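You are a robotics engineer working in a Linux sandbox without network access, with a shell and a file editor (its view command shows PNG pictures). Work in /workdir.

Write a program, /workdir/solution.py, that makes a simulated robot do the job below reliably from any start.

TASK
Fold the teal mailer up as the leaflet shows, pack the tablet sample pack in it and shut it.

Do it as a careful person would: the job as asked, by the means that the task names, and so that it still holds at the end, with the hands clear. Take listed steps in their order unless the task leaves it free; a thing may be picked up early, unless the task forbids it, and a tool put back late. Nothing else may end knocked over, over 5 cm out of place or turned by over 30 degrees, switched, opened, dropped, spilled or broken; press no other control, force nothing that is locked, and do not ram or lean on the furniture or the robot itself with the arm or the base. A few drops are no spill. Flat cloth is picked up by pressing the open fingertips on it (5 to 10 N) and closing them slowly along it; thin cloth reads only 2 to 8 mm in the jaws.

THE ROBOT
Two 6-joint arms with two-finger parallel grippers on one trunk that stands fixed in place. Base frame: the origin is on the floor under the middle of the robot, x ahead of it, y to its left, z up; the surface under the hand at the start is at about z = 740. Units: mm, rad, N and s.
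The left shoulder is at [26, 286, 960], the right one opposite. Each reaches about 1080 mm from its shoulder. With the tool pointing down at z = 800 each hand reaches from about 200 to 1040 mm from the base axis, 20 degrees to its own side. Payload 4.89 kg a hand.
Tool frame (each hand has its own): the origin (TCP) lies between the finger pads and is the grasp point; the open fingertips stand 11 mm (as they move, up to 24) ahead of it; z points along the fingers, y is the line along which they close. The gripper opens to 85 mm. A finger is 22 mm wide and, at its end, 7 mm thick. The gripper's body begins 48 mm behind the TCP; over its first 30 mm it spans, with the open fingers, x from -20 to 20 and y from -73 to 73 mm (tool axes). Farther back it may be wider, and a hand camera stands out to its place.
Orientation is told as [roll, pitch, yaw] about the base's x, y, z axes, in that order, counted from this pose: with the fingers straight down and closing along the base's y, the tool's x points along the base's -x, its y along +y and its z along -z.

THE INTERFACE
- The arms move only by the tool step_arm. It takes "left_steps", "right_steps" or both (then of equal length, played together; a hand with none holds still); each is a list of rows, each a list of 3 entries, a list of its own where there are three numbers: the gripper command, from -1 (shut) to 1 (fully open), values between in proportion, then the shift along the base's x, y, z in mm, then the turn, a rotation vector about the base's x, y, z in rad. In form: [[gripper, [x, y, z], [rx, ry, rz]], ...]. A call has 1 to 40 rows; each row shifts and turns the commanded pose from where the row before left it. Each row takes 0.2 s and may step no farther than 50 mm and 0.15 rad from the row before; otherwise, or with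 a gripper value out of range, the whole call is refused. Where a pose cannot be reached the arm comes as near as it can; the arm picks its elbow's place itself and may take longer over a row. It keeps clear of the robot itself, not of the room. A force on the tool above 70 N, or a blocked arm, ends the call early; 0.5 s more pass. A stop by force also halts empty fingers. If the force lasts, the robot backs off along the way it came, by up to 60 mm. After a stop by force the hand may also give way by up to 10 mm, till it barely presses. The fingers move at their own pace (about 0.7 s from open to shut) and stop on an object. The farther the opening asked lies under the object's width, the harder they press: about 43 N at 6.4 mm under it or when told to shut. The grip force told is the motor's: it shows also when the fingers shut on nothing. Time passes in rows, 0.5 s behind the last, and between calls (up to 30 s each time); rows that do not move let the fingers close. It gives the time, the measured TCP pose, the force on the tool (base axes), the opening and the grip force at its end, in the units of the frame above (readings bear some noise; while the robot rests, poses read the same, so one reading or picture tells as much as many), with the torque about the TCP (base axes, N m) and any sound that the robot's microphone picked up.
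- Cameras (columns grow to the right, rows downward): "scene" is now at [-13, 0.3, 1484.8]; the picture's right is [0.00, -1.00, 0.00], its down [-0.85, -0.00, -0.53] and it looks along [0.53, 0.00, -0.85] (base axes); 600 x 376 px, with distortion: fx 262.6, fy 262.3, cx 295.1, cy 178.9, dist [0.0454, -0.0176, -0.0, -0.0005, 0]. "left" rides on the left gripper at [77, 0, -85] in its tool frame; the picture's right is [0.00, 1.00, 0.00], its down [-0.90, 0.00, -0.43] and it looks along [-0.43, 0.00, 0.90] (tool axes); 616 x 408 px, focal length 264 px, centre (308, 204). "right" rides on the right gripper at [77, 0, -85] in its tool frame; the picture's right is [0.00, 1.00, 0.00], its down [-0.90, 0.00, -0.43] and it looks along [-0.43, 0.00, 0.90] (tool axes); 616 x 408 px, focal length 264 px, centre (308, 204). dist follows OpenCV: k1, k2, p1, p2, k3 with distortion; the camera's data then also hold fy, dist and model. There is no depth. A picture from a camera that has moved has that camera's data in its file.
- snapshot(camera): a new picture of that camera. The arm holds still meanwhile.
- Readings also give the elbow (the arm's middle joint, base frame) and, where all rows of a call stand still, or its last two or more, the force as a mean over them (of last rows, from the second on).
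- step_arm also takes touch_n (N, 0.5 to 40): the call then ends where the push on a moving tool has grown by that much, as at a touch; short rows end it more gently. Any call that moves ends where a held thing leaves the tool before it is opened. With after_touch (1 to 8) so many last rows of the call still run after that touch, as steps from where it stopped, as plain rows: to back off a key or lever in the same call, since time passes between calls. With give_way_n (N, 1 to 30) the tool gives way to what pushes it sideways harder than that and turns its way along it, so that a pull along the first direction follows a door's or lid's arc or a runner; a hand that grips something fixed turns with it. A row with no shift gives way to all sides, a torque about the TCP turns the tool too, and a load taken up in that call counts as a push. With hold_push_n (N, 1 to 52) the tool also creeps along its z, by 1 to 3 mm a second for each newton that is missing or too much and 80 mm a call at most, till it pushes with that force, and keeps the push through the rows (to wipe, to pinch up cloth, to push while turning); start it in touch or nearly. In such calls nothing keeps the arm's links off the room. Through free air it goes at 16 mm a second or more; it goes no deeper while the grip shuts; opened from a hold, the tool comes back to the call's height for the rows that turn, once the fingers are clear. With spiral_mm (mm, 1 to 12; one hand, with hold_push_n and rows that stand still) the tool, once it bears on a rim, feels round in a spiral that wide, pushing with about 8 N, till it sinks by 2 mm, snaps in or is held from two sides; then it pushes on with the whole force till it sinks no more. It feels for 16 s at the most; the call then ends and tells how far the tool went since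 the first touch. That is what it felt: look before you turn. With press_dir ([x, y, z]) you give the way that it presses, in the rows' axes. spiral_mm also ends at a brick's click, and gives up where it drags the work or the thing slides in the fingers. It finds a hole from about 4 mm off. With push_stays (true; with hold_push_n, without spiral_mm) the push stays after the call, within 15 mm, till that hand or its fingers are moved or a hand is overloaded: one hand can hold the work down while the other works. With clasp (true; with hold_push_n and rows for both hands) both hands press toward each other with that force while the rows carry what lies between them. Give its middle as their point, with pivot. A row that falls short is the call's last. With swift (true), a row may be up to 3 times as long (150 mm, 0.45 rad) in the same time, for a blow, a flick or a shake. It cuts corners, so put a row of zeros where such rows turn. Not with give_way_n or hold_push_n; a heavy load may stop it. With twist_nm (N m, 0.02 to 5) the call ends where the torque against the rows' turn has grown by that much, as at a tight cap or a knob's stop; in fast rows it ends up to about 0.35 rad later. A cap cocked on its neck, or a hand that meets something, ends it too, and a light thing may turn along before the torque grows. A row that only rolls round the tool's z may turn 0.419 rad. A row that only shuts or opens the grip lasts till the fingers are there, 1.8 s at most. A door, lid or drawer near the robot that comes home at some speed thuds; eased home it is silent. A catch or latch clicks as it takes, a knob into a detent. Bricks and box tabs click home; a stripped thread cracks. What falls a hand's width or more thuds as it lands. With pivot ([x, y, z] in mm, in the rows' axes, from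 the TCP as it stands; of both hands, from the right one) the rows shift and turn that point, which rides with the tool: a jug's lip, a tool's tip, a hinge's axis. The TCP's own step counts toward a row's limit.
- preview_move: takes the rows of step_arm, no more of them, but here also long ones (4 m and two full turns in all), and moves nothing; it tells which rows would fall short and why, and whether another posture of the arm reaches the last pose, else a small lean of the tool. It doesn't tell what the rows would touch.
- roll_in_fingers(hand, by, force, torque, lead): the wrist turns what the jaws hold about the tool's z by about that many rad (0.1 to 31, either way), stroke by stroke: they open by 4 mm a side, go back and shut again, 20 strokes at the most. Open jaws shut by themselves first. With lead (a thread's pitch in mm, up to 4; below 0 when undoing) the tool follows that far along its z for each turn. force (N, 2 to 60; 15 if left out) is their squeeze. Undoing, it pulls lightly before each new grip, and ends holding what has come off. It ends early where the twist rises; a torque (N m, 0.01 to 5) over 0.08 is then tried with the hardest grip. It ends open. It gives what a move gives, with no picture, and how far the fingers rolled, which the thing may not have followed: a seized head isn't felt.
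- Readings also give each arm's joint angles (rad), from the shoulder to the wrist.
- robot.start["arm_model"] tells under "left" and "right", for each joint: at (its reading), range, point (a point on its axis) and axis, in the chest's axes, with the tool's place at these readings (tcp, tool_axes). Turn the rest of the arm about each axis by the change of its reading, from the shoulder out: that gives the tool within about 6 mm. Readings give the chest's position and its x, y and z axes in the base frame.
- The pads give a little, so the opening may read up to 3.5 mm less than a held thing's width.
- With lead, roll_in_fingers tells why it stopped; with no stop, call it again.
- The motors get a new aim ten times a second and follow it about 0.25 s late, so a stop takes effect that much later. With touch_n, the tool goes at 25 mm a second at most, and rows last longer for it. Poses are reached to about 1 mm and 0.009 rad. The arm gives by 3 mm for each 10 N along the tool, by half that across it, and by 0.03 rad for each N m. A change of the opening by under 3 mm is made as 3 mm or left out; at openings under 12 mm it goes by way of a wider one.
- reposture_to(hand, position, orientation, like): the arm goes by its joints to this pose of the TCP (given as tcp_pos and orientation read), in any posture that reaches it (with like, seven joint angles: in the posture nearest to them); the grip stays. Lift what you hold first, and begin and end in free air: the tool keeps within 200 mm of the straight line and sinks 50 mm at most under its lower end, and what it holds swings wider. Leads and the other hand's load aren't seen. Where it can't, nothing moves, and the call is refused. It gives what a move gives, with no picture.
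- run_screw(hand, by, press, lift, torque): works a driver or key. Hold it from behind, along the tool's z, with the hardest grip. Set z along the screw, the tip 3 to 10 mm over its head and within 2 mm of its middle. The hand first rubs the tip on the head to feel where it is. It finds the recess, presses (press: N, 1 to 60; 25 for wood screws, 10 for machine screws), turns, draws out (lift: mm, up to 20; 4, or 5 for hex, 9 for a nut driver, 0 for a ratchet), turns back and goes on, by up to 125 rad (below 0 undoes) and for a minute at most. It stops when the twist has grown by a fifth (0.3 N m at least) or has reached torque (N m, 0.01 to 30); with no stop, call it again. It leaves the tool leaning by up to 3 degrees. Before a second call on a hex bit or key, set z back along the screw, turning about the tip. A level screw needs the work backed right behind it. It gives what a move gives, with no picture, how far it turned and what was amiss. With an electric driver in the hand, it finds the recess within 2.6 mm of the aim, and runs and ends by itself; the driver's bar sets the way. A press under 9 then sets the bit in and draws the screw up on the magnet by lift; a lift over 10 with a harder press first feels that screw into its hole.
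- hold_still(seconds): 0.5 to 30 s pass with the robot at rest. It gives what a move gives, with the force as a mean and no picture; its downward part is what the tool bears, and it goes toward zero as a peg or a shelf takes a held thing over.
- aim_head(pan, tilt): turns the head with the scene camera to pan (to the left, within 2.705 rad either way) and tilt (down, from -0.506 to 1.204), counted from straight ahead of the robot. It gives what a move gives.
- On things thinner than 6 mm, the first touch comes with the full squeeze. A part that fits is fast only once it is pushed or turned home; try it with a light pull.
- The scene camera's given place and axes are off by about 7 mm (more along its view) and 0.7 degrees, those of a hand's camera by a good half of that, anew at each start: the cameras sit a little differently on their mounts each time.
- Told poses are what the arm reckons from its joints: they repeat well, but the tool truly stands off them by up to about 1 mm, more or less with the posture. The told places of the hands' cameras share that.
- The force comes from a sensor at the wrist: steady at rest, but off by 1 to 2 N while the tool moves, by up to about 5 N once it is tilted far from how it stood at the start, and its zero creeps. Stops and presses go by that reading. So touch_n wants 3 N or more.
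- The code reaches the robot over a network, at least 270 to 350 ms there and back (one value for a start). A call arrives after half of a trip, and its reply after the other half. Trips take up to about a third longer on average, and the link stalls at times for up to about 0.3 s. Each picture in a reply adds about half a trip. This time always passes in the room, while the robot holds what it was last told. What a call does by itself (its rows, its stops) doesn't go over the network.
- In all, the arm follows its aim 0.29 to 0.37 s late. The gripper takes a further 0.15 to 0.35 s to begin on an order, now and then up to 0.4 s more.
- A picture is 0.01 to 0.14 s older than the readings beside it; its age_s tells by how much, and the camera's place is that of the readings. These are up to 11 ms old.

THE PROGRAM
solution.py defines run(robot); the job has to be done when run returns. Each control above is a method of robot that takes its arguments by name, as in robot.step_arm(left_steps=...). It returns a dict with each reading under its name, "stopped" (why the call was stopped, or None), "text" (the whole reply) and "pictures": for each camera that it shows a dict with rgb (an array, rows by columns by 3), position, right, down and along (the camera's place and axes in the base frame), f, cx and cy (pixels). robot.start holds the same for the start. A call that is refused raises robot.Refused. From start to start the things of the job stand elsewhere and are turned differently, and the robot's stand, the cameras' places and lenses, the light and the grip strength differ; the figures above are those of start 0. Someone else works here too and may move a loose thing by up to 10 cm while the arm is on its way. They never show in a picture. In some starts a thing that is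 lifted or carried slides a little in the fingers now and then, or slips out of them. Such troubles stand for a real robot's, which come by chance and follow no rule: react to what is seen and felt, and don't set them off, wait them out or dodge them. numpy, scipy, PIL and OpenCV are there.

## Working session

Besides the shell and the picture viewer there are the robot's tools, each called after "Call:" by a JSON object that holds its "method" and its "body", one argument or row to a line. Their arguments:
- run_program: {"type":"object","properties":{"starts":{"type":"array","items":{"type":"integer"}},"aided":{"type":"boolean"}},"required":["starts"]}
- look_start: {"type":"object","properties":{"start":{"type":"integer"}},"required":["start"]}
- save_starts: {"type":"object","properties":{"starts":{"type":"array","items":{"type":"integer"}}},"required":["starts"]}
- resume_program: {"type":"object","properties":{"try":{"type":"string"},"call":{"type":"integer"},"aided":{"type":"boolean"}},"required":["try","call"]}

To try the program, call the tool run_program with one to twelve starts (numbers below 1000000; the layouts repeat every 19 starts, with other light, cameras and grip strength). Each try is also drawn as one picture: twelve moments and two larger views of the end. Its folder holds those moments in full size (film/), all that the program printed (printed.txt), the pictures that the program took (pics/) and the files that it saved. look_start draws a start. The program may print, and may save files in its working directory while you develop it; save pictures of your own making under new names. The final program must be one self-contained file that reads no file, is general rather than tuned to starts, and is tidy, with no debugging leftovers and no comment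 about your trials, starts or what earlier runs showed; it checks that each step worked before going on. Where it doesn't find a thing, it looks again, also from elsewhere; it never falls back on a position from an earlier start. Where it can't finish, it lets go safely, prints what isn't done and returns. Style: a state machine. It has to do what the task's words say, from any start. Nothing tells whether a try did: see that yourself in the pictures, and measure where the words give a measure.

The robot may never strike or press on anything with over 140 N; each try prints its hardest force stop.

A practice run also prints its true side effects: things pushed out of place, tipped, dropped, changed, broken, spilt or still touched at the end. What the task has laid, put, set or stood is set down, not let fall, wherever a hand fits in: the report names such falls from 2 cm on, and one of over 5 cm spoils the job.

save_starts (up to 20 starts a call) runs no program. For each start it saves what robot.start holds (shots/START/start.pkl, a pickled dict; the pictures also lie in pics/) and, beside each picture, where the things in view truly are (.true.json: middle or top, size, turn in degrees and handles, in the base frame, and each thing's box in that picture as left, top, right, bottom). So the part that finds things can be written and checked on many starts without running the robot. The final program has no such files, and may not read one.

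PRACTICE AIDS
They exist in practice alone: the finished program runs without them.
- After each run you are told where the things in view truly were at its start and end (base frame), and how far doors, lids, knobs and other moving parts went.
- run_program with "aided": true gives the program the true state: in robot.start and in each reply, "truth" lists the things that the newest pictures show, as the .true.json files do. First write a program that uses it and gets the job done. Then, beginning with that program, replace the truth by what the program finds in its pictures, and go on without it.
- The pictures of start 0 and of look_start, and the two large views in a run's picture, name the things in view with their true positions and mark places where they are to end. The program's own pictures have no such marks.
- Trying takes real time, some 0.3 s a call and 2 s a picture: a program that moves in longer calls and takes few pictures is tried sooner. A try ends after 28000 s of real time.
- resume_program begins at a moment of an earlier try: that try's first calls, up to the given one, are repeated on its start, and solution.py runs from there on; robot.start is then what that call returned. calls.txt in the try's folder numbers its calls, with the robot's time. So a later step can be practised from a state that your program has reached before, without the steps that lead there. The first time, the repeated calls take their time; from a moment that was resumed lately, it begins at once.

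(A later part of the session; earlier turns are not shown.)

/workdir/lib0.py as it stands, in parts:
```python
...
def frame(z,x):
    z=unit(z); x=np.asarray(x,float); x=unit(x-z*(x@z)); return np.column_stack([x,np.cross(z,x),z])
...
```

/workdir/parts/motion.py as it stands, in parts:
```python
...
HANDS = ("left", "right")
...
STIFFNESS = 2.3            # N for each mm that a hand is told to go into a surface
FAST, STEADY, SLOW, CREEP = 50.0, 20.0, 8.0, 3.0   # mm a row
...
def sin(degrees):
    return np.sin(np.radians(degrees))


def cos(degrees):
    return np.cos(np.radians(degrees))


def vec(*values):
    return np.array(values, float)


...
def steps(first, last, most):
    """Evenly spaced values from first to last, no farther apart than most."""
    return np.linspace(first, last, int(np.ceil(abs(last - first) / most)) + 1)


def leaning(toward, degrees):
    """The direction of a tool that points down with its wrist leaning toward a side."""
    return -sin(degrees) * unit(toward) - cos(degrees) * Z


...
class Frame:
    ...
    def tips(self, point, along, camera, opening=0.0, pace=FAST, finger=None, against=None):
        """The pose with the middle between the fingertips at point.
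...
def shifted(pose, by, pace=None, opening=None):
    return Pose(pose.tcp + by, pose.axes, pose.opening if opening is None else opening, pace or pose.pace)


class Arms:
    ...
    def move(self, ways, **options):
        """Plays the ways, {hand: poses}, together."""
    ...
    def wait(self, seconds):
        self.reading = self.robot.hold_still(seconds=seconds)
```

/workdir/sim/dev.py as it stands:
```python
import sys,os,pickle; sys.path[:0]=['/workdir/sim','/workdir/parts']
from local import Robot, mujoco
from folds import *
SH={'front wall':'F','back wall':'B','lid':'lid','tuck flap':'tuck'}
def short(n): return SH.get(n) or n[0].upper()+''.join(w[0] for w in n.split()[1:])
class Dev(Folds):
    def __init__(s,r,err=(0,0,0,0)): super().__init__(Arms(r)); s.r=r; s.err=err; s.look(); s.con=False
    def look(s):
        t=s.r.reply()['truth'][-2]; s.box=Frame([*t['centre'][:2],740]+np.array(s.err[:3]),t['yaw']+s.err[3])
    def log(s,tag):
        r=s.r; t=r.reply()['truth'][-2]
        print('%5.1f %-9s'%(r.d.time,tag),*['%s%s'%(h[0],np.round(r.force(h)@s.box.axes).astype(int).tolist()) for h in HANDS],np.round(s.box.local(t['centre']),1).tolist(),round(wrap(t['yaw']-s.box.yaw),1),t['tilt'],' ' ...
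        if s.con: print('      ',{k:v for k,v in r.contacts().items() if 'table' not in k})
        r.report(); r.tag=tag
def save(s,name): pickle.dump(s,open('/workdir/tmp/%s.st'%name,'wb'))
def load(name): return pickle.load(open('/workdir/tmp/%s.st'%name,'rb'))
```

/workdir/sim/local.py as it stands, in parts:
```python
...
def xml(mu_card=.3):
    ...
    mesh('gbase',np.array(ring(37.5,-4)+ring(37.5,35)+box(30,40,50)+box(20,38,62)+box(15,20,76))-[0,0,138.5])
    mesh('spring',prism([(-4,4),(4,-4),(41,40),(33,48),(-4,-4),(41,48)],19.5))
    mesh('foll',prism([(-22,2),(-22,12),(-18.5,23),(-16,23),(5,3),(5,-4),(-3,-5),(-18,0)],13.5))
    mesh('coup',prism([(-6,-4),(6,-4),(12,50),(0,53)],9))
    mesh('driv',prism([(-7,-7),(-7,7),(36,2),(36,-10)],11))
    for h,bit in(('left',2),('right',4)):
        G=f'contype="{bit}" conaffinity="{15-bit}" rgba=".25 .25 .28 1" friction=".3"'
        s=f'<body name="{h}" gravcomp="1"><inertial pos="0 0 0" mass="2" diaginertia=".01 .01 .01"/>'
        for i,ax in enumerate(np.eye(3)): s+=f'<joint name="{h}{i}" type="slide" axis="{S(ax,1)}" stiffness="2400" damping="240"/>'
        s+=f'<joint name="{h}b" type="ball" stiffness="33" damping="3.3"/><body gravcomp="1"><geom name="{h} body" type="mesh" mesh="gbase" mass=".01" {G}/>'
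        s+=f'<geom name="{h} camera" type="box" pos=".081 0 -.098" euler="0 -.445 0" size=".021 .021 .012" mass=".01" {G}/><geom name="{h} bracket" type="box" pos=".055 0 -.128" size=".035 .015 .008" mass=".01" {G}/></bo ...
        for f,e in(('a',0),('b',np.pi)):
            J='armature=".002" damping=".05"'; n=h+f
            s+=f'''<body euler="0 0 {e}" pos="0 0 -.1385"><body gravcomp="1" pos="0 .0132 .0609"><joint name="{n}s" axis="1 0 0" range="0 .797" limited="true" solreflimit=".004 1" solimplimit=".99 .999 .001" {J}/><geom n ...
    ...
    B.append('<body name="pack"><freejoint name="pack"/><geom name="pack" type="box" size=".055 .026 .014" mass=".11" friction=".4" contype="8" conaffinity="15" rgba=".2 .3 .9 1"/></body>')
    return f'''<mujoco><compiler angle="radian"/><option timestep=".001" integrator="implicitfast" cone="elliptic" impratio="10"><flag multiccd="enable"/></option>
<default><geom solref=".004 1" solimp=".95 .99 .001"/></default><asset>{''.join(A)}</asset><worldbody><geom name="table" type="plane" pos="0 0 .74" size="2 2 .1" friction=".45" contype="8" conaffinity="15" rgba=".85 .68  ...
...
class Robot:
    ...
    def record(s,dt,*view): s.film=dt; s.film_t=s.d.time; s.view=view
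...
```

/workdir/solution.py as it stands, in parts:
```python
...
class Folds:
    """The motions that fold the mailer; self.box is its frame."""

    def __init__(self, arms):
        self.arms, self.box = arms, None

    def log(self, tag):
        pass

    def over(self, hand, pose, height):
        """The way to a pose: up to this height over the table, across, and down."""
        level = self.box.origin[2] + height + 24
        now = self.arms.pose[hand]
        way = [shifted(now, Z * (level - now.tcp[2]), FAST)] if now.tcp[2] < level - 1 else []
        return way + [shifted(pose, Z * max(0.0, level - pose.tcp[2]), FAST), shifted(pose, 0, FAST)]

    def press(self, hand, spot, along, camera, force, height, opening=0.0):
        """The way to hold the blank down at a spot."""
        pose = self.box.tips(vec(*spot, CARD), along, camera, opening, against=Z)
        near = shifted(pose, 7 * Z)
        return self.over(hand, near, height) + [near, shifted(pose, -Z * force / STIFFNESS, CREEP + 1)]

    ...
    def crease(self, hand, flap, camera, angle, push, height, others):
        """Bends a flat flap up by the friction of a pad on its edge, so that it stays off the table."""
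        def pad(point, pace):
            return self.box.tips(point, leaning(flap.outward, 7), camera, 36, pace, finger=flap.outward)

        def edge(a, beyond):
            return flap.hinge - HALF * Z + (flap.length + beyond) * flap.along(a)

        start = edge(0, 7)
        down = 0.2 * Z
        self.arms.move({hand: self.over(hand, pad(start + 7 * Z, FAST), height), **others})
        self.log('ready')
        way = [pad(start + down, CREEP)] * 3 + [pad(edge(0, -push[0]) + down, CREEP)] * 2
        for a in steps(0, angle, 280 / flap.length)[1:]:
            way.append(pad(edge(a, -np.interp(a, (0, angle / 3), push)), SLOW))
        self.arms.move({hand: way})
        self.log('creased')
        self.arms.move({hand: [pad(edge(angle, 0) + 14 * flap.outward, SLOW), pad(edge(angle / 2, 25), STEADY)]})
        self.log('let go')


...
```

```bash
cd /workdir; sed -i 's/impratio="10"/impratio="10" noslip_iterations="4"/; s/stiffness="2400" damping="240"/stiffness="2700" damping="270"/' sim/local.py
cat > parts/folds.py <<'EOF'
from motion import *

CARD = 2.8
HALF = CARD / 2
SIDE = {"left": -1, "right": 1}


def other(hand):
    return HANDS[hand == "left"]


class Flap:
    """A chain of panels that turns up from the table, in the mailer's frame."""

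    def __init__(self, hinge, outward, *lengths):
        self.hinge, self.outward, self.lengths = vec(*hinge, HALF), vec(*outward), lengths

    def along(self, angle):
        return cos(angle) * self.outward + sin(angle) * Z

    def outer_normal(self, angle):
        return sin(angle) * self.outward - cos(angle) * Z

    def edge(self, *bends):
        """The free edge, on the outer face, with the creases bent by these angles."""
        angles = np.cumsum(bends)
        end = self.hinge + sum(length * self.along(a) for length, a in zip(self.lengths, angles))
        return end + HALF * self.outer_normal(angles[-1])


def between(keys, most):
    """Rows of numbers from key to key, so that none changes by more than most."""
    keys = np.array(keys, float)
    rows = [keys[0]]
    for a, b in zip(keys, keys[1:]):
        rows += list(np.linspace(a, b, int(np.ceil(np.abs(b - a).max() / most)) + 1)[1:])
    return rows


class Folds:
    """The motions that fold the mailer; self.box is its frame."""

    def __init__(self, arms):
        self.arms, self.box = arms, None

    def log(self, tag):
        pass

    def over(self, hand, pose, height):
        """The way to a pose: up to this height over the table, across, and down."""
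        level = self.box.origin[2] + height + 24
        now = self.arms.pose[hand]
        way = [shifted(now, Z * (level - now.tcp[2]), FAST)] if now.tcp[2] < level - 1 else []
        return way + [shifted(pose, Z * max(0.0, level - pose.tcp[2]), FAST), shifted(pose, 0, FAST)]

    def press(self, hand, spot, along, camera, force, height, opening=0.0):
        """The way to hold the blank down at a spot."""
        pose = self.box.tips(vec(*spot, CARD), along, camera, opening, against=Z)
        near = shifted(pose, 7 * Z)
        return self.over(hand, near, height) + [near, shifted(pose, -Z * force / STIFFNESS, CREEP + 1)]

    def lift_off(self, hand, height=40):
        return [shifted(self.arms.pose[hand], Z * height, STEADY)]

    def edge_pad(self, flap, camera, point, pace):
        return self.box.tips(point, leaning(flap.outward, 6), camera, 40, pace, finger=flap.outward)

    def beside_edge(self, flap, camera):
        return self.edge_pad(flap, camera, flap.edge(0) + 7 * flap.outward + 7 * Z, FAST)

    def crease(self, hand, flap, camera, angle, push):
        """Bends a flat flap up by the friction of a pad on its edge, so that it stays off the table."""
        def pad(a, beyond, pace):
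            point = flap.hinge - (HALF + 0.5 * (a == 0)) * Z + (flap.lengths[0] + beyond) * flap.along(a)
            return self.edge_pad(flap, camera, point, pace)

        way = [pad(0, 7, CREEP)] * 3 + [pad(0, -0.6 * push, CREEP)] * 2
        for a in steps(0, angle, 330 / flap.lengths[0])[1:]:
            way.append(pad(a, -push * min(1, 0.6 + 1.2 * a / angle), SLOW))
        self.arms.move({hand: way})
        self.log('creased')
        self.arms.move({hand: [shifted(pad(angle, 0, SLOW), self.box.axes @ flap.outward * 16), pad(angle / 2, 30, STEADY)]})

    def pusher(self, flap, camera, bends, overlap, lean, opening=0.0, pace=STEADY):
        """The pose whose inner finger bears the bent flap from outside, overlap from its edge."""
        slope = max(sum(bends), 90 - lean)
        corner = flap.edge(*bends) - overlap * flap.along(slope)
        tip = corner + 7 * flap.outer_normal(90 - lean)
        return self.box.tips(tip, leaning(flap.outward, lean), camera, opening, pace, finger=-flap.outward)

    def under_edge(self, flap, camera, bends, lean):
        """The way of the shut fingers to just under the raised edge of a flap."""
        edge = flap.edge(*bends) * vec(1, 1, 0) + 1.5 * Z
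        def low(beyond, height, pace):
            return self.box.tips(edge + beyond * flap.outward + height * Z, leaning(flap.outward, lean), camera, 0, pace, against=Z)
        return [low(24, 14, STEADY), low(22, 0, SLOW), low(22, 0, SLOW)]

    def raise_front_wall(self, hand, camera):
        holder = other(hand)
        wall = Flap((28, -56.5), -Y, 55)
        self.arms.move({hand: self.over(hand, self.beside_edge(wall, camera), 80),
                        holder: self.press(holder, (22, 12), leaning(Y, 35), Y, 30, 80)})
        self.crease(hand, wall, camera, 48, 6.5)
        self.log('let go')
        way = self.under_edge(wall, camera, [16], 15)
        keys = [(16, 8, 15), (30, 13, 15), (90, 12, 15), (145, 9, 15)]
        way += [self.pusher(wall, camera, [a], overlap, lean, pace=12) for a, overlap, lean in between(keys, 12)]
        self.arms.move({hand: way})
        self.arms.wait(5)
        self.log('over')
        way = [self.pusher(wall, camera, [a], 10, 15) for a in (125, 105, 85, 65)]
        self.arms.move({hand: way + [shifted(way[-1], 50 * Z, FAST)]})
        self.arms.move({holder: self.lift_off(holder)})
        self.log('front up')

    def raise_back_wall(self):
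        hand, holder, camera = "right", "left", X
        whole = Flap((10, 100), Y, 168)
        chain = Flap((10, 56.5), Y, 55, 109.5, 47)
        self.arms.move({hand: self.over(hand, self.beside_edge(whole, camera), 90),
                        holder: self.press(holder, (-5, 0), leaning(-X, 35), -X, 25, 90)})
        self.crease(hand, whole, camera, 30, 5)
        self.log('let go')
        way = self.under_edge(chain, camera, [0, 5, 0], 25)
        keys = [(0, 5, 0, 6, 25), (3, 8, 1, 15, 25), (17, 20, 4, 18, 25), (50, 20, 4, 20, 25), (85, 17, 4, 20, 25)]
        way += [self.pusher(chain, camera, k[:3], *k[3:], pace=25) for k in between(keys, 6)]
        self.arms.move({hand: way})
        self.log('raised')
        keys = [(85, 17, 4, 20, 25), (45, 6, 0, 25, 25), (36, 6, 0, 25, 25)]
        self.arms.move({hand: [self.pusher(chain, camera, k[:3], *k[3:], pace=FAST) for k in between(keys, 12)]})
        self.log('relaxed')

    def overfold_back_wall(self):
        hand, holder, camera = "right", "left", X
        chain = Flap((-20, 56.5), Y, 55, 109.5)
        wall = Flap((-20, 56.5), Y, 55)
        self.arms.move({holder: self.lift_off(holder, 30) + self.press(holder, (-180, 0), leaning(-X, 12), -X, 30, 70, 70)[1:]})
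        self.log('hold')
        keys = [(36, 6, -15, 25), (60, 10, 5, 25), (98, 16, 20, 25), (104, 6, 100, 28)]
        way = [self.pusher(chain, camera, k[:2], *k[2:], pace=30) for k in between(keys, 16)]
        way += [self.pusher(wall, camera, [a], 7, lean, pace=12) for a, lean in between([(106, 28), (145, 10)], 8)]
        self.arms.move({hand: way})
        self.arms.wait(5)
        self.log('over')
        way = [self.pusher(wall, camera, [a], 7, lean) for a, lean in between([(145, 10), (105, 28), (80, 32)], 10)]
        way.append(shifted(way[-1], self.box.axes @ vec(0, 40, 30), FAST))
        self.arms.move({hand: way})
        self.log('back up')
EOF
cat > sim/t1.py <<'EOF'
from dev import *
r=Robot((400,-60),-90); j=Dev(r); r.record(4,10,12,800,(0,30,90))
j.raise_front_wall('right',X); j.look()
j.raise_back_wall(); j.look(); j.overfold_back_wall(); r.save(); r.film=0; save(j,'walls')
EOF
python sim/t1.py
```

```text
 11.3 creased   l[0, 2, 36] r[1, -15, 8] [0.2, 0.8, 1.3] 0.1 0.0 F=44
 13.0 let go    l[0, 2, 36] r[0, 0, 0] [0.2, 0.6, 1.3] 0.1 0.0 F=18
 22.5 over      l[0, 3, 36] r[0, -8, 6] [0.3, 1.0, 1.3] 0.1 0.0 F=139 Rfe=-5 Lfe=-5
 25.7 front up  l[0, 0, 0] r[0, 0, 0] [0.3, 0.7, 1.4] 0.1 0.0 F=85
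 36.9 creased   l[0, -2, 30] r[5, 10, 4] [0.2, -0.8, 1.3] -0.5 0.1 F=85 B=4 lid=23 tuck=10
   ! front up : lefta link | rightb link 3.3
   ! front up : lefta link | rightb follower 1.7
   ! front up : lefta link | rightb coupler 0.9
   ! front up : lefta follower | rightb follower 3.1
   ! front up : lefta follower | rightb finger 6.3
   ! front up : lefta follower | rightb coupler 4.7
   ! front up : lefta pad | rightb follower 11.4
   ! front up : lefta pad | rightb pad 5.3
   ! front up : lefta pad | rightb finger 0.3
   ! front up : lefta pad | rightb coupler 13.6
   ! front up : lefta finger | rightb follower 10.1
   ! front up : lefta finger | rightb pad 1.6
   ! front up : lefta finger | rightb finger 0.5
   ! front up : lefta finger | rightb coupler 13.6
   ! front up : lefta coupler | rightb follower 7.0
   ! front up : lefta coupler | rightb coupler 8.5
   ! front up : leftb link | rightb link 8.6
   ! front up : leftb link | rightb follower 0.0
   ! front up : leftb follower | rightb follower 6.0
   ! front up : leftb follower | rightb finger 13.6
   ! front up : leftb follower | rightb coupler 6.0
   ! front up : leftb pad | rightb follower 10.8
   ! front up : leftb pad | rightb pad 5.2
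   ! front up : leftb pad | rightb finger 0.2
   ! front up : leftb pad | rightb coupler 13.9
   ! front up : leftb finger | rightb follower 10.6
   ! front up : leftb finger | rightb pad 4.7
   ! front up : leftb finger | rightb finger -0.3
   ! front up : leftb finger | rightb coupler 14.2
   ! front up : leftb coupler | rightb follower 13.7
   ! front up : left body | rightb driver -0.0
   ! front up : left body | rightb coupler 0.3
   ! front up : lefta link | rightb finger 7.6
   ! front up : lefta link | rightb driver 3.5
   ! front up : lefta follower | rightb link 9.3
   ! front up : leftb link | rightb finger 15.2
   ! front up : leftb link | rightb driver 6.8
   ! front up : leftb link | rightb coupler -0.0
   ! front up : leftb follower | rightb link 14.0
   ! front up : leftb follower | rightb pad 18.0
   ! front up : leftb coupler | rightb coupler 17.0
   ! front up : leftL2 | rightL3 -11.8
   ! front up : leftL2 | rightL4 -9.9
   ! front up : leftL3 | rightL3 -27.0
   ! front up : leftL3 | rightL4 -30.8
   ! front up : leftL4 | rightL4 -35.0
   ! front up : left body | rightL4 -1.0
   ! front up : lefta pad | righta pad 5.2
   ! front up : lefta pad | righta finger 5.5
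   ! front up : lefta finger | righta pad 3.3
   ! front up : lefta finger | righta finger 4.7
   ! front up : lefta driver | rightb driver 5.8
   ! front up : lefta driver | rightb coupler 5.5
   ! front up : leftb pad | righta pad 6.8
   ! front up : leftb pad | righta finger 6.8
   ! front up : leftb finger | righta pad 6.8
   ! front up : leftb finger | righta finger 8.3
   ! front up : leftL4 | right body -14.1
   ! front up : leftL4 | rightL3 -26.8
   ! front up : left body | right body 0.0
   ! front up : leftL2 | rightL2 17.5
   ! front up : leftb link | rightb pad 17.0
   ! front up : leftb follower | righta pad 18.3
   ! front up : leftb finger | rightb link 16.9
   ! front up : leftL3 | rightL2 3.8
   ! front up : leftL4 | rightL2 5.5
   ! front up : lefta link | right body 17.9
   ! front up : lefta link | righta link 14.3
   ! front up : lefta link | righta follower 15.8
   ! front up : lefta link | righta pad 12.3
   ! front up : lefta link | righta finger 14.0
   ! front up : lefta link | rightb pad 10.2
   ! front up : lefta follower | righta follower 19.4
   ! front up : lefta follower | righta pad 12.0
   ! front up : lefta follower | righta finger 13.7
   ! front up : lefta follower | rightb pad 9.8
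   ! front up : lefta pad | rightb link 15.4
   ! front up : lefta finger | rightb link 14.9
   ! front up : lefta coupler | rightb link 16.0
   ! front up : leftb link | righta link 14.2
   ! front up : leftb link | righta follower 17.3
   ! front up : leftb link | righta pad 17.7
   ! front up : leftb link | righta finger 18.5
   ! front up : leftb follower | righta follower 19.8
   ! front up : leftb follower | righta finger 18.4
   ! front up : leftb pad | rightb link 16.1
 38.8 let go    l[0, -2, 30] r[0, 0, 0] [0.1, -0.7, 1.3] -0.5 0.0 F=85 lid=5
 44.9 raised    l[0, -3, 30] r[0, 4, 0] [0.2, -0.7, 1.3] -0.2 0.0 F=85 B=74 lid=31 tuck=7
   ! let go : lefta driver | lid -0.2
   ! let go : lefta coupler | lid 0.7
   ! let go : leftL4 | lid 15.8
   ! let go : leftL4 | left lid wing 9.9
   ! let go : leftL4 | tuck flap 17.3
 46.8 relaxed   l[0, -1, 30] r[0, 0, 0] [0.2, -0.5, 1.3] -0.5 0.0 F=85 B=37 lid=10
   ! raised : lefta driver | lid -0.2
   ! raised : lefta coupler | lid 0.9
   ! raised : leftL4 | lid 15.8
   ! raised : leftL4 | tuck flap 17.3
   ! raised : leftL4 | left lid wing 9.8
   ! raised : righta follower | tuck flap 1.4
 50.5 hold      l[0, 1, 34] r[0, 0, 0] [-0.1, 0.2, 1.4] 0.1 0.0 F=84 B=37 lid=10
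 61.0 over      l[0, -1, 34] r[1, 6, 9] [0.0, -1.0, 1.3] -0.1 0.1 F=84 B=140 lid=17 Rbe=-6 Lbe=-6
   ! hold : righta follower | tuck flap -0.1
   ! hold : righta coupler | tuck flap -0.2
 63.7 back up   l[0, -1, 33] r[0, 0, 0] [-0.1, -0.6, 1.4] 0.0 0.0 F=84 B=84 lid=16
```

View /workdir/tmp/a.png

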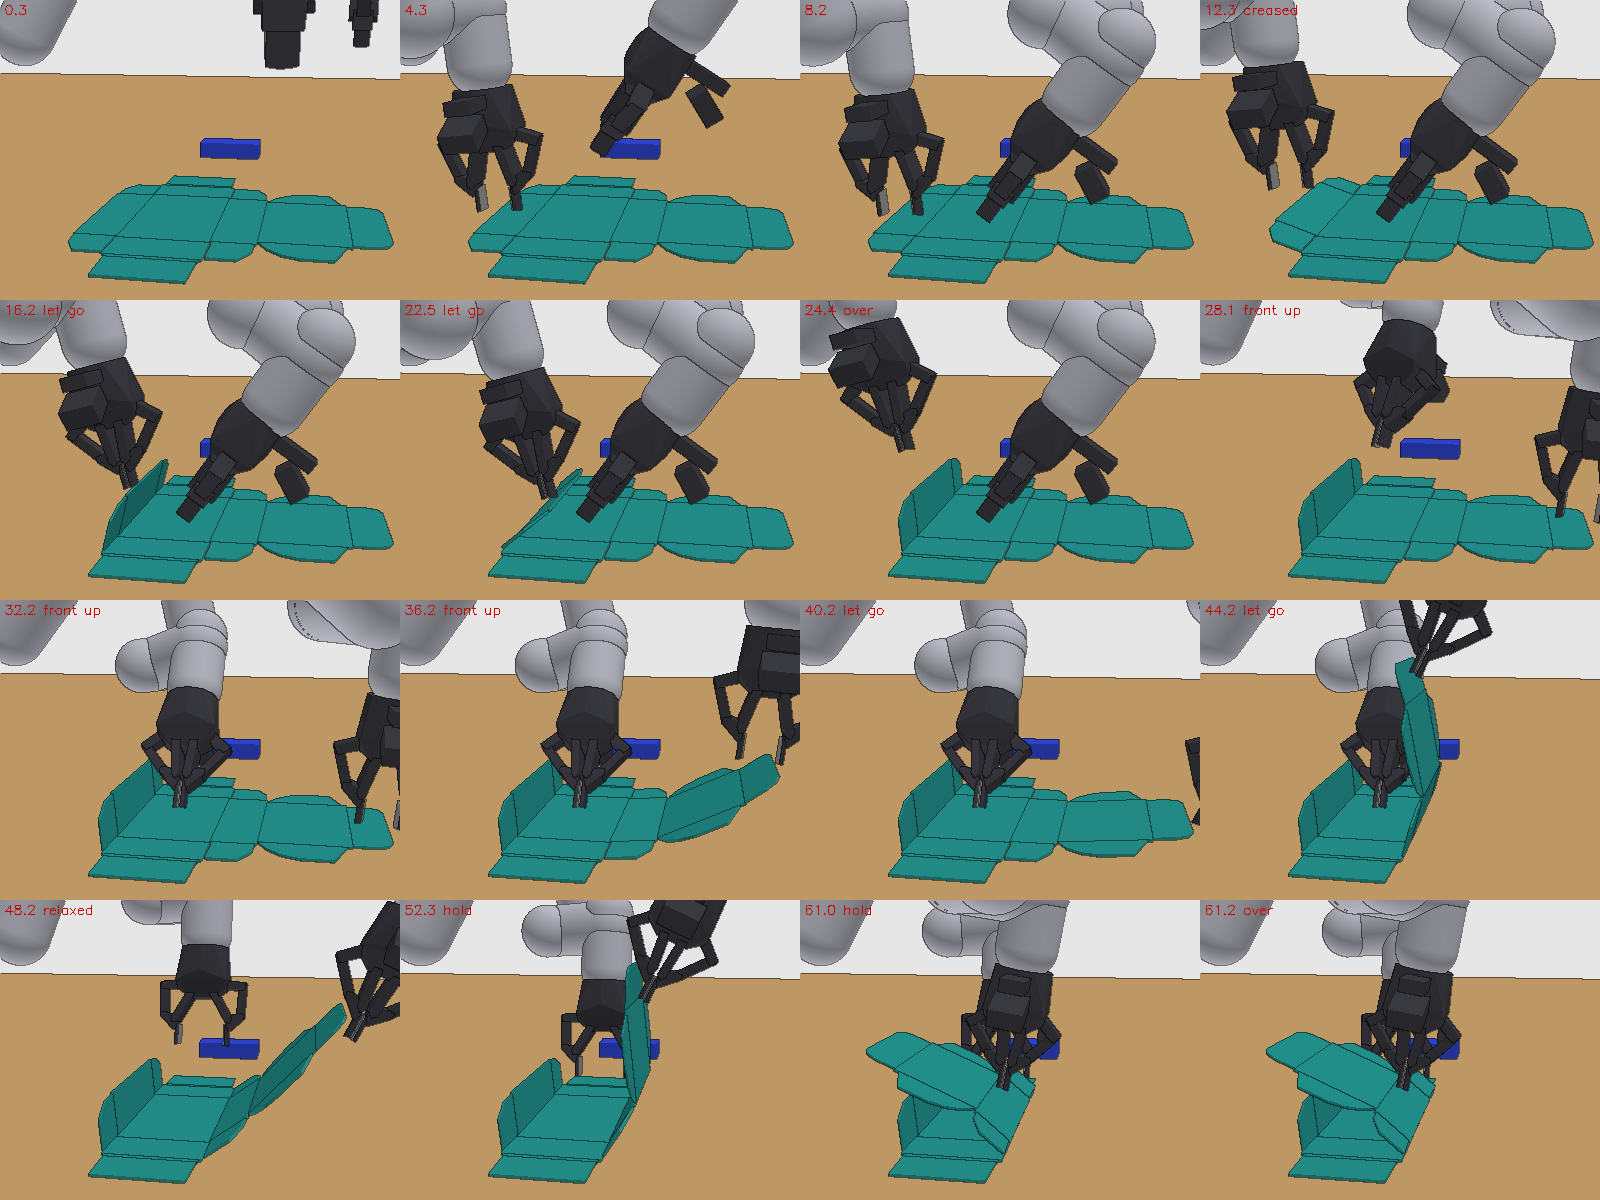

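```bash
cd /workdir && ls && cat parts/motion.py && cat parts/folds.py
```

```text
build.py
lib0.py
parts
pics
runs
shots
sim
solution.py
start0
tmp
from collections import namedtuple

import cv2
import numpy as np
from scipy.spatial.transform import Rotation

HANDS = ("left", "right")
X, Y, Z = np.eye(3)
TOOL_DOWN = np.diag([-1.0, 1.0, -1.0])
OPEN = 85.0
STIFFNESS = 2.3            # N for each mm that a hand is told to go into a surface
FAST, STEADY, SLOW, CREEP = 50.0, 20.0, 8.0, 3.0   # mm a row


class Trouble(Exception):
    """A step did not go as planned."""


def sin(degrees):
    return np.sin(np.radians(degrees))


def cos(degrees):
    return np.cos(np.radians(degrees))


def vec(*values):
    return np.array(values, float)


def unit(v):
    return np.asarray(v, float) / np.linalg.norm(v)


def turn(axis, degrees):
    return cv2.Rodrigues(np.radians(degrees) * np.asarray(axis, float))[0]


def wrap(degrees):
    return (degrees + 180.0) % 360.0 - 180.0


def steps(first, last, most):
    """Evenly spaced values from first to last, no farther apart than most."""
    return np.linspace(first, last, int(np.ceil(abs(last - first) / most)) + 1)


def leaning(toward, degrees):
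    """The direction of a tool that points down with its wrist leaning toward a side."""
    return -sin(degrees) * unit(toward) - cos(degrees) * Z


def fingertip_reach(opening):
    """How far the fingertips stand ahead of the TCP."""
    return np.sqrt(57.5 ** 2 - (opening / 2 - 5.7) ** 2) - 33.6


Pose = namedtuple("Pose", "tcp axes opening pace")


class Frame:
    """An upright frame on the table; poses of the hands are given in it."""

    def __init__(self, origin, yaw):
        self.origin, self.yaw, self.axes = np.array(origin, float), wrap(yaw), turn(Z, yaw)

    def point(self, local):
        return self.origin + np.asarray(local, float) @ self.axes.T

    def local(self, point):
        return (np.asarray(point, float) - self.origin) @ self.axes

    def tips(self, point, along, camera, opening=0.0, pace=FAST, finger=None, against=None):
        """The pose with the middle between the fingertips at point.

        finger: the pad's end of the finger on that side is at point instead.
        against: the shut fingertips touch a surface with this normal at point.
        """
        z = unit(along)
        x = unit(camera - z * np.dot(camera, z))
        y = np.cross(z, x)
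        tip = np.array(point, float)
        if finger is not None:
            tip -= y * np.sign(y @ finger) * opening / 2
        if against is not None:
            tip += against * (11 * abs(x @ against) + (7 + opening / 2) * abs(y @ against))
        tcp = self.point(tip - z * fingertip_reach(opening))
        return Pose(tcp, self.axes @ np.column_stack([x, y, z]), opening, pace)


def shifted(pose, by, pace=None, opening=None):
    return Pose(pose.tcp + by, pose.axes, pose.opening if opening is None else opening, pace or pose.pace)


class Arms:
    """Turns lists of poses into rows of step_arm and keeps the commanded poses."""

    FREE_YAW = {"left": -30.0, "right": 30.0}   # the middle of each wrist's range

    def __init__(self, robot):
        self.robot, self.reading, self.pose = robot, robot.start, {}
        for hand in HANDS:
            self.pose[hand] = self.measured(hand)

    def measured(self, hand):
        axes = Rotation.from_euler("xyz", self.reading[hand + "_orientation"]).as_matrix() @ TOOL_DOWN
        opening = self.pose[hand].opening if hand in self.pose else min(OPEN, self.width(hand))
        return Pose(np.array(self.reading[hand + "_tcp_pos"], float), axes, opening, FAST)

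    def width(self, hand):
        return self.reading[hand + "_gripper_width"]

    def force(self, hand):
        return np.array(self.reading[hand + "_contact_force"], float)

    def lean_and_yaw(self, hand, axes):
        """Splits an orientation into a lean from straight down and a yaw within the wrist's range."""
        axis = np.cross(-Z, axes[:, 2])
        lean = axis / max(np.linalg.norm(axis), 1e-9) * np.arccos(np.clip(-axes[2, 2], -1, 1))
        flat = cv2.Rodrigues(-lean)[0] @ axes @ TOOL_DOWN
        middle = self.FREE_YAW[hand]
        return np.append(lean, np.radians(middle + wrap(np.degrees(np.arctan2(flat[1, 0], flat[0, 0])) - middle)))

    def rows(self, hand, way):
        rows, last = [], self.pose[hand]
        for pose in way:
            a, b = self.lean_and_yaw(hand, last.axes), self.lean_and_yaw(hand, pose.axes)
            count = max(1, np.linalg.norm(pose.tcp - last.tcp) / (pose.pace * 0.999), np.linalg.norm(b - a) / 0.149)
            count, axes = int(np.ceil(count)), last.axes
            for angles in np.linspace(a, b, count + 1)[1:]:
                before = axes
                axes = cv2.Rodrigues(angles[:3])[0] @ turn(Z, np.degrees(angles[3])) @ TOOL_DOWN
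                rows.append([float(2 * pose.opening / OPEN - 1), ((pose.tcp - last.tcp) / count).tolist(),
                             Rotation.from_matrix(axes @ before.T).as_rotvec().tolist()])
            last = pose
        self.pose[hand] = last
        return rows

    def move(self, ways, **options):
        """Plays the ways, {hand: poses}, together."""
        rows = {hand: self.rows(hand, way) for hand, way in ways.items()}
        count = max(map(len, rows.values()))
        for own in rows.values():
            own += [[own[-1][0], [0.0] * 3, [0.0] * 3]] * (count - len(own))
        for first in range(0, count, 40):
            call = {hand + "_steps": own[first:first + 40] for hand, own in rows.items()}
            self.reading = self.robot.step_arm(**call, **options)
            if self.reading["stopped"]:
                for hand in HANDS:
                    self.pose[hand] = self.measured(hand)
                if "touch_n" in options:
                    return
                raise Trouble(self.reading["stopped"])

    def wait(self, seconds):
        self.reading = self.robot.hold_still(seconds=seconds)
from motion import *

CARD = 2.8
HALF = CARD / 2
SIDE = {"left": -1, "right": 1}


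def other(hand):
    return HANDS[hand == "left"]


class Flap:
    """A chain of panels that turns up from the table, in the mailer's frame."""

    def __init__(self, hinge, outward, *lengths):
        self.hinge, self.outward, self.lengths = vec(*hinge, HALF), vec(*outward), lengths

    def along(self, angle):
        return cos(angle) * self.outward + sin(angle) * Z

    def outer_normal(self, angle):
        return sin(angle) * self.outward - cos(angle) * Z

    def edge(self, *bends):
        """The free edge, on the outer face, with the creases bent by these angles."""
        angles = np.cumsum(bends)
        end = self.hinge + sum(length * self.along(a) for length, a in zip(self.lengths, angles))
        return end + HALF * self.outer_normal(angles[-1])


def between(keys, most):
    """Rows of numbers from key to key, so that none changes by more than most."""
    keys = np.array(keys, float)
    rows = [keys[0]]
    for a, b in zip(keys, keys[1:]):
        rows += list(np.linspace(a, b, int(np.ceil(np.abs(b - a).max() / most)) + 1)[1:])
    return rows


class Folds:
    """The motions that fold the mailer; self.box is its frame."""

    def __init__(self, arms):
        self.arms, self.box = arms, None

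    def log(self, tag):
        pass

    def over(self, hand, pose, height):
        """The way to a pose: up to this height over the table, across, and down."""
        level = self.box.origin[2] + height + 24
        now = self.arms.pose[hand]
        way = [shifted(now, Z * (level - now.tcp[2]), FAST)] if now.tcp[2] < level - 1 else []
        return way + [shifted(pose, Z * max(0.0, level - pose.tcp[2]), FAST), shifted(pose, 0, FAST)]

    def press(self, hand, spot, along, camera, force, height, opening=0.0):
        """The way to hold the blank down at a spot."""
        pose = self.box.tips(vec(*spot, CARD), along, camera, opening, against=Z)
        near = shifted(pose, 7 * Z)
        return self.over(hand, near, height) + [near, shifted(pose, -Z * force / STIFFNESS, CREEP + 1)]

    def lift_off(self, hand, height=40):
        return [shifted(self.arms.pose[hand], Z * height, STEADY)]

    def edge_pad(self, flap, camera, point, pace):
        return self.box.tips(point, leaning(flap.outward, 6), camera, 40, pace, finger=flap.outward)

    def beside_edge(self, flap, camera):
        return self.edge_pad(flap, camera, flap.edge(0) + 7 * flap.outward + 7 * Z, FAST)

    def crease(self, hand, flap, camera, angle, push):
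        """Bends a flat flap up by the friction of a pad on its edge, so that it stays off the table."""
        def pad(a, beyond, pace):
            point = flap.hinge - (HALF + 0.5 * (a == 0)) * Z + (flap.lengths[0] + beyond) * flap.along(a)
            return self.edge_pad(flap, camera, point, pace)

        way = [pad(0, 7, CREEP)] * 3 + [pad(0, -0.6 * push, CREEP)] * 2
        for a in steps(0, angle, 330 / flap.lengths[0])[1:]:
            way.append(pad(a, -push * min(1, 0.6 + 1.2 * a / angle), SLOW))
        self.arms.move({hand: way})
        self.log('creased')
        self.arms.move({hand: [shifted(pad(angle, 0, SLOW), self.box.axes @ flap.outward * 16), pad(angle / 2, 30, STEADY)]})

    def pusher(self, flap, camera, bends, overlap, lean, opening=0.0, pace=STEADY):
        """The pose whose inner finger bears the bent flap from outside, overlap from its edge."""
        slope = max(sum(bends), 90 - lean)
        corner = flap.edge(*bends) - overlap * flap.along(slope)
        tip = corner + 7 * flap.outer_normal(90 - lean)
        return self.box.tips(tip, leaning(flap.outward, lean), camera, opening, pace, finger=-flap.outward)

    def under_edge(self, flap, camera, bends, lean):
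        """The way of the shut fingers to just under the raised edge of a flap."""
        edge = flap.edge(*bends) * vec(1, 1, 0) + 1.5 * Z
        def low(beyond, height, pace):
            return self.box.tips(edge + beyond * flap.outward + height * Z, leaning(flap.outward, lean), camera, 0, pace, against=Z)
        return [low(24, 14, STEADY), low(22, 0, SLOW), low(22, 0, SLOW)]

    def raise_front_wall(self, hand, camera):
        holder = other(hand)
        wall = Flap((28, -56.5), -Y, 55)
        self.arms.move({hand: self.over(hand, self.beside_edge(wall, camera), 80),
                        holder: self.press(holder, (22, 12), leaning(Y, 35), Y, 30, 80)})
        self.crease(hand, wall, camera, 48, 6.5)
        self.log('let go')
        way = self.under_edge(wall, camera, [16], 15)
        keys = [(16, 8, 15), (30, 13, 15), (90, 12, 15), (145, 9, 15)]
        way += [self.pusher(wall, camera, [a], overlap, lean, pace=12) for a, overlap, lean in between(keys, 12)]
        self.arms.move({hand: way})
        self.arms.wait(5)
        self.log('over')
        way = [self.pusher(wall, camera, [a], 10, 15) for a in (125, 105, 85, 65)]
        self.arms.move({hand: way + [shifted(way[-1], 50 * Z, FAST)]})
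        self.arms.move({holder: self.lift_off(holder)})
        self.log('front up')

    def raise_back_wall(self):
        hand, holder, camera = "right", "left", X
        whole = Flap((10, 100), Y, 168)
        chain = Flap((10, 56.5), Y, 55, 109.5, 47)
        self.arms.move({hand: self.over(hand, self.beside_edge(whole, camera), 90),
                        holder: self.press(holder, (-5, 0), leaning(-X, 35), -X, 25, 90)})
        self.crease(hand, whole, camera, 30, 5)
        self.log('let go')
        way = self.under_edge(chain, camera, [0, 5, 0], 25)
        keys = [(0, 5, 0, 6, 25), (3, 8, 1, 15, 25), (17, 20, 4, 18, 25), (50, 20, 4, 20, 25), (85, 17, 4, 20, 25)]
        way += [self.pusher(chain, camera, k[:3], *k[3:], pace=25) for k in between(keys, 6)]
        self.arms.move({hand: way})
        self.log('raised')
        keys = [(85, 17, 4, 20, 25), (45, 6, 0, 25, 25), (36, 6, 0, 25, 25)]
        self.arms.move({hand: [self.pusher(chain, camera, k[:3], *k[3:], pace=FAST) for k in between(keys, 12)]})
        self.log('relaxed')

    def overfold_back_wall(self):
        hand, holder, camera = "right", "left", X
        chain = Flap((-20, 56.5), Y, 55, 109.5)
        wall = Flap((-20, 56.5), Y, 55)
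        self.arms.move({holder: self.lift_off(holder, 30) + self.press(holder, (-180, 0), leaning(-X, 12), -X, 30, 70, 70)[1:]})
        self.log('hold')
        keys = [(36, 6, -15, 25), (60, 10, 5, 25), (98, 16, 20, 25), (104, 6, 100, 28)]
        way = [self.pusher(chain, camera, k[:2], *k[2:], pace=30) for k in between(keys, 16)]
        way += [self.pusher(wall, camera, [a], 7, lean, pace=12) for a, lean in between([(106, 28), (145, 10)], 8)]
        self.arms.move({hand: way})
        self.arms.wait(5)
        self.log('over')
        way = [self.pusher(wall, camera, [a], 7, lean) for a, lean in between([(145, 10), (105, 28), (80, 32)], 10)]
        way.append(shifted(way[-1], self.box.axes @ vec(0, 40, 30), FAST))
        self.arms.move({hand: way})
        self.log('back up')
```

View /workdir/start0/pics/000_scene.png

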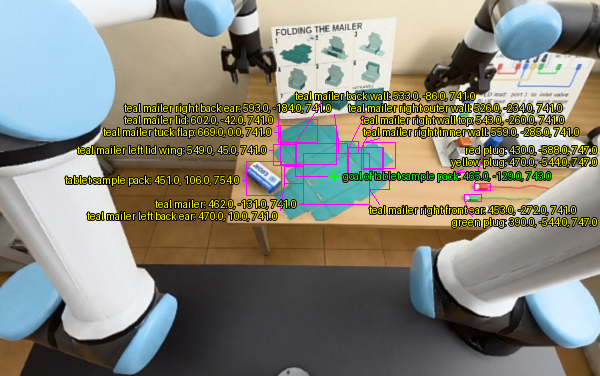

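```bash
cd /workdir && ls runs pics tmp shots/0 shots/0/pics 2>/dev/null | head -100; cat shots/0/pics/000_scene.true.json | head -150
```

```text
pics:

runs:
002_start0
003_start0
004_start0
005_start0
006_start0
007_start0
008_start0
009_start0
010_start0
011_start0
012_start0
013_start0
014_start0
015_start1
015_start12
015_start7
015_start9
016_start0
016_start11
016_start2
016_start4
016_start7
016_start9

shots/0:
pics
start.pkl

shots/0/pics:
000_left.json
000_left.png
000_left.true.json
000_right.json
000_right.png
000_right.true.json
000_scene.json
000_scene.png
000_scene.true.json

tmp:
a.png
b.png
c.png
e1.py
e2.py
geo.py
o4.png
o5.png
o6.png
o7.png
o8.png
oraw4.png
oraw5.png
oraw6.png
oraw7.png
oraw8.png
ortho.py
top.py
walls.st
{"time_s": 0.0, "things": [{"name": "teal mailer", "centre": [462.0, -131.0, 741.0], "size": [186.0, 113.0, 3.0], "yaw": -58.0, "tilt": 0, "foot_top_z": [740.0, 743.0], "box": [303, 153, 369, 204]}, {"name": "tablet sample pack", "centre": [451.0, 106.0, 754.0], "size": [110.0, 52.0, 28.0], "yaw": -131.0, "tilt": 0, "foot_top_z": [740.0, 768.0], "box": [246, 161, 281, 195]}, {"name": "teal mailer inside", "top": [465.0, -129.0, 743.0], "size": [142.0, 86.0], "yaw": -58.0}, {"name": "teal mailer left lid wing", "centre": [549.0, 45.0, 741.0], "handles": [[550.0, 66.0, 741.0]], "moves": "turns", "axis": [0.85, 0.53, 0.0], "pivot": [557.0, 26.0, 741.0], "now": 0.0, "shut_open": [90.0, 0.0], "box": [273, 144, 296, 165]}, {"name": "teal mailer tuck flap", "centre": [669.0, 0.0, 741.0], "handles": [[683.0, 8.0, 741.0]], "moves": "turns", "axis": [0.53, -0.85, 0.0], "pivot": [649.0, -13.0, 741.0], "now": -0.0, "shut_open": [90.0, 0.0], "box": [278, 119, 317, 142]}, {"name": "teal mailer right inner wall", "centre": [559.0, -285.0, 741.0],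 "handles": [[569.0, -302.0, 741.0]], "moves": "turns", "axis": [-0.85, -0.53, 0.0], "pivot": [544.0, -262.0, 741.0], "now": 0.0, "shut_open": [90.0, 0.0], "box": [363, 142, 395, 168]}, {"name": "teal mailer right wall top", "centre": [543.0, -260.0, 741.0], "moves": "turns", "axis": [-0.85, -0.53, 0.0], "pivot": [541.0, -257.0, 741.0], "now": 0.0, "shut_open": [90.0, 0.0], "box": [361, 147, 383, 169]}, {"name": "teal mailer lid", "centre": [602.0, -42.0, 741.0], "moves": "turns", "axis": [0.53, -0.85, 0.0], "pivot": [556.0, -72.0, 741.0], "now": -0.0, "shut_open": [90.0, 0.0], "box": [280, 125, 336, 164]}, {"name": "yellow plug", "centre": [470.0, -544.0, 747.0], "size": [19.0, 14.0, 47.0], "yaw": 0.0, "tilt": 90, "foot_top_z": [740.0, 754.0], "box": [455, 172, 472, 179]}, {"name": "teal mailer right front ear", "centre": [453.0, -272.0, 741.0], "handles": [[467.0, -287.0, 741.0]], "moves": "turns", "axis": [-0.85, -0.53, 0.0], "pivot": [438.0, -253.0, 741.0], "now": -0.0, "shut_open": [90.0, 0.0], "box": [369, 171, 389, 189]}, {"name": "teal mailer right outer wall", "centre": [526.0, -234.0, 741.0], "moves": "turns", "axis": [-0.85, -0.53, 0.0], "pivot": [511.0, -210.0, 741.0], "now": -0.0, "shut_open": [90.0, 0.0], "box": [348, 147, 382, 177]}, {"name": "teal mailer left back ear", "centre": [470.0, 10.0, 741.0], "handles": [[457.0, 24.0, 741.0]], "moves": "turns", "axis": [0.85, 0.53, 0.0], "pivot": [485.0, -10.0, 741.0], "now": 0.0, "shut_open": [90.0, 0.0], "box": [284, 166, 303, 183]}, {"name": "teal mailer right back ear", "centre": [593.0, -184.0, 741.0], "handles": [[600.0, -203.0, 741.0]], "moves": "turns", "axis": [-0.85, -0.53, 0.0], "pivot": [581.0, -162.0, 741.0], "now": 0.0, "shut_open": [90.0, 0.0], "box": [338, 141, 358, 153]}, {"name": "green plug", "centre":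 [390.0, -544.0, 747.0], "size": [19.0, 14.0, 47.0], "yaw": 0.0, "tilt": 90, "foot_top_z": [740.0, 754.0], "box": [464, 194, 481, 201]}, {"name": "red plug", "centre": [430.0, -588.0, 747.0], "size": [19.0, 14.0, 47.0], "yaw": 0.0, "tilt": 90, "foot_top_z": [740.0, 754.0], "box": [474, 183, 490, 190]}, {"name": "teal mailer back wall", "centre": [533.0, -86.0, 741.0], "moves": "turns", "axis": [0.53, -0.85, 0.0], "pivot": [509.0, -101.0, 741.0], "now": -0.0, "shut_open": [90.0, 0.0], "box": [295, 143, 347, 176]}]}
```

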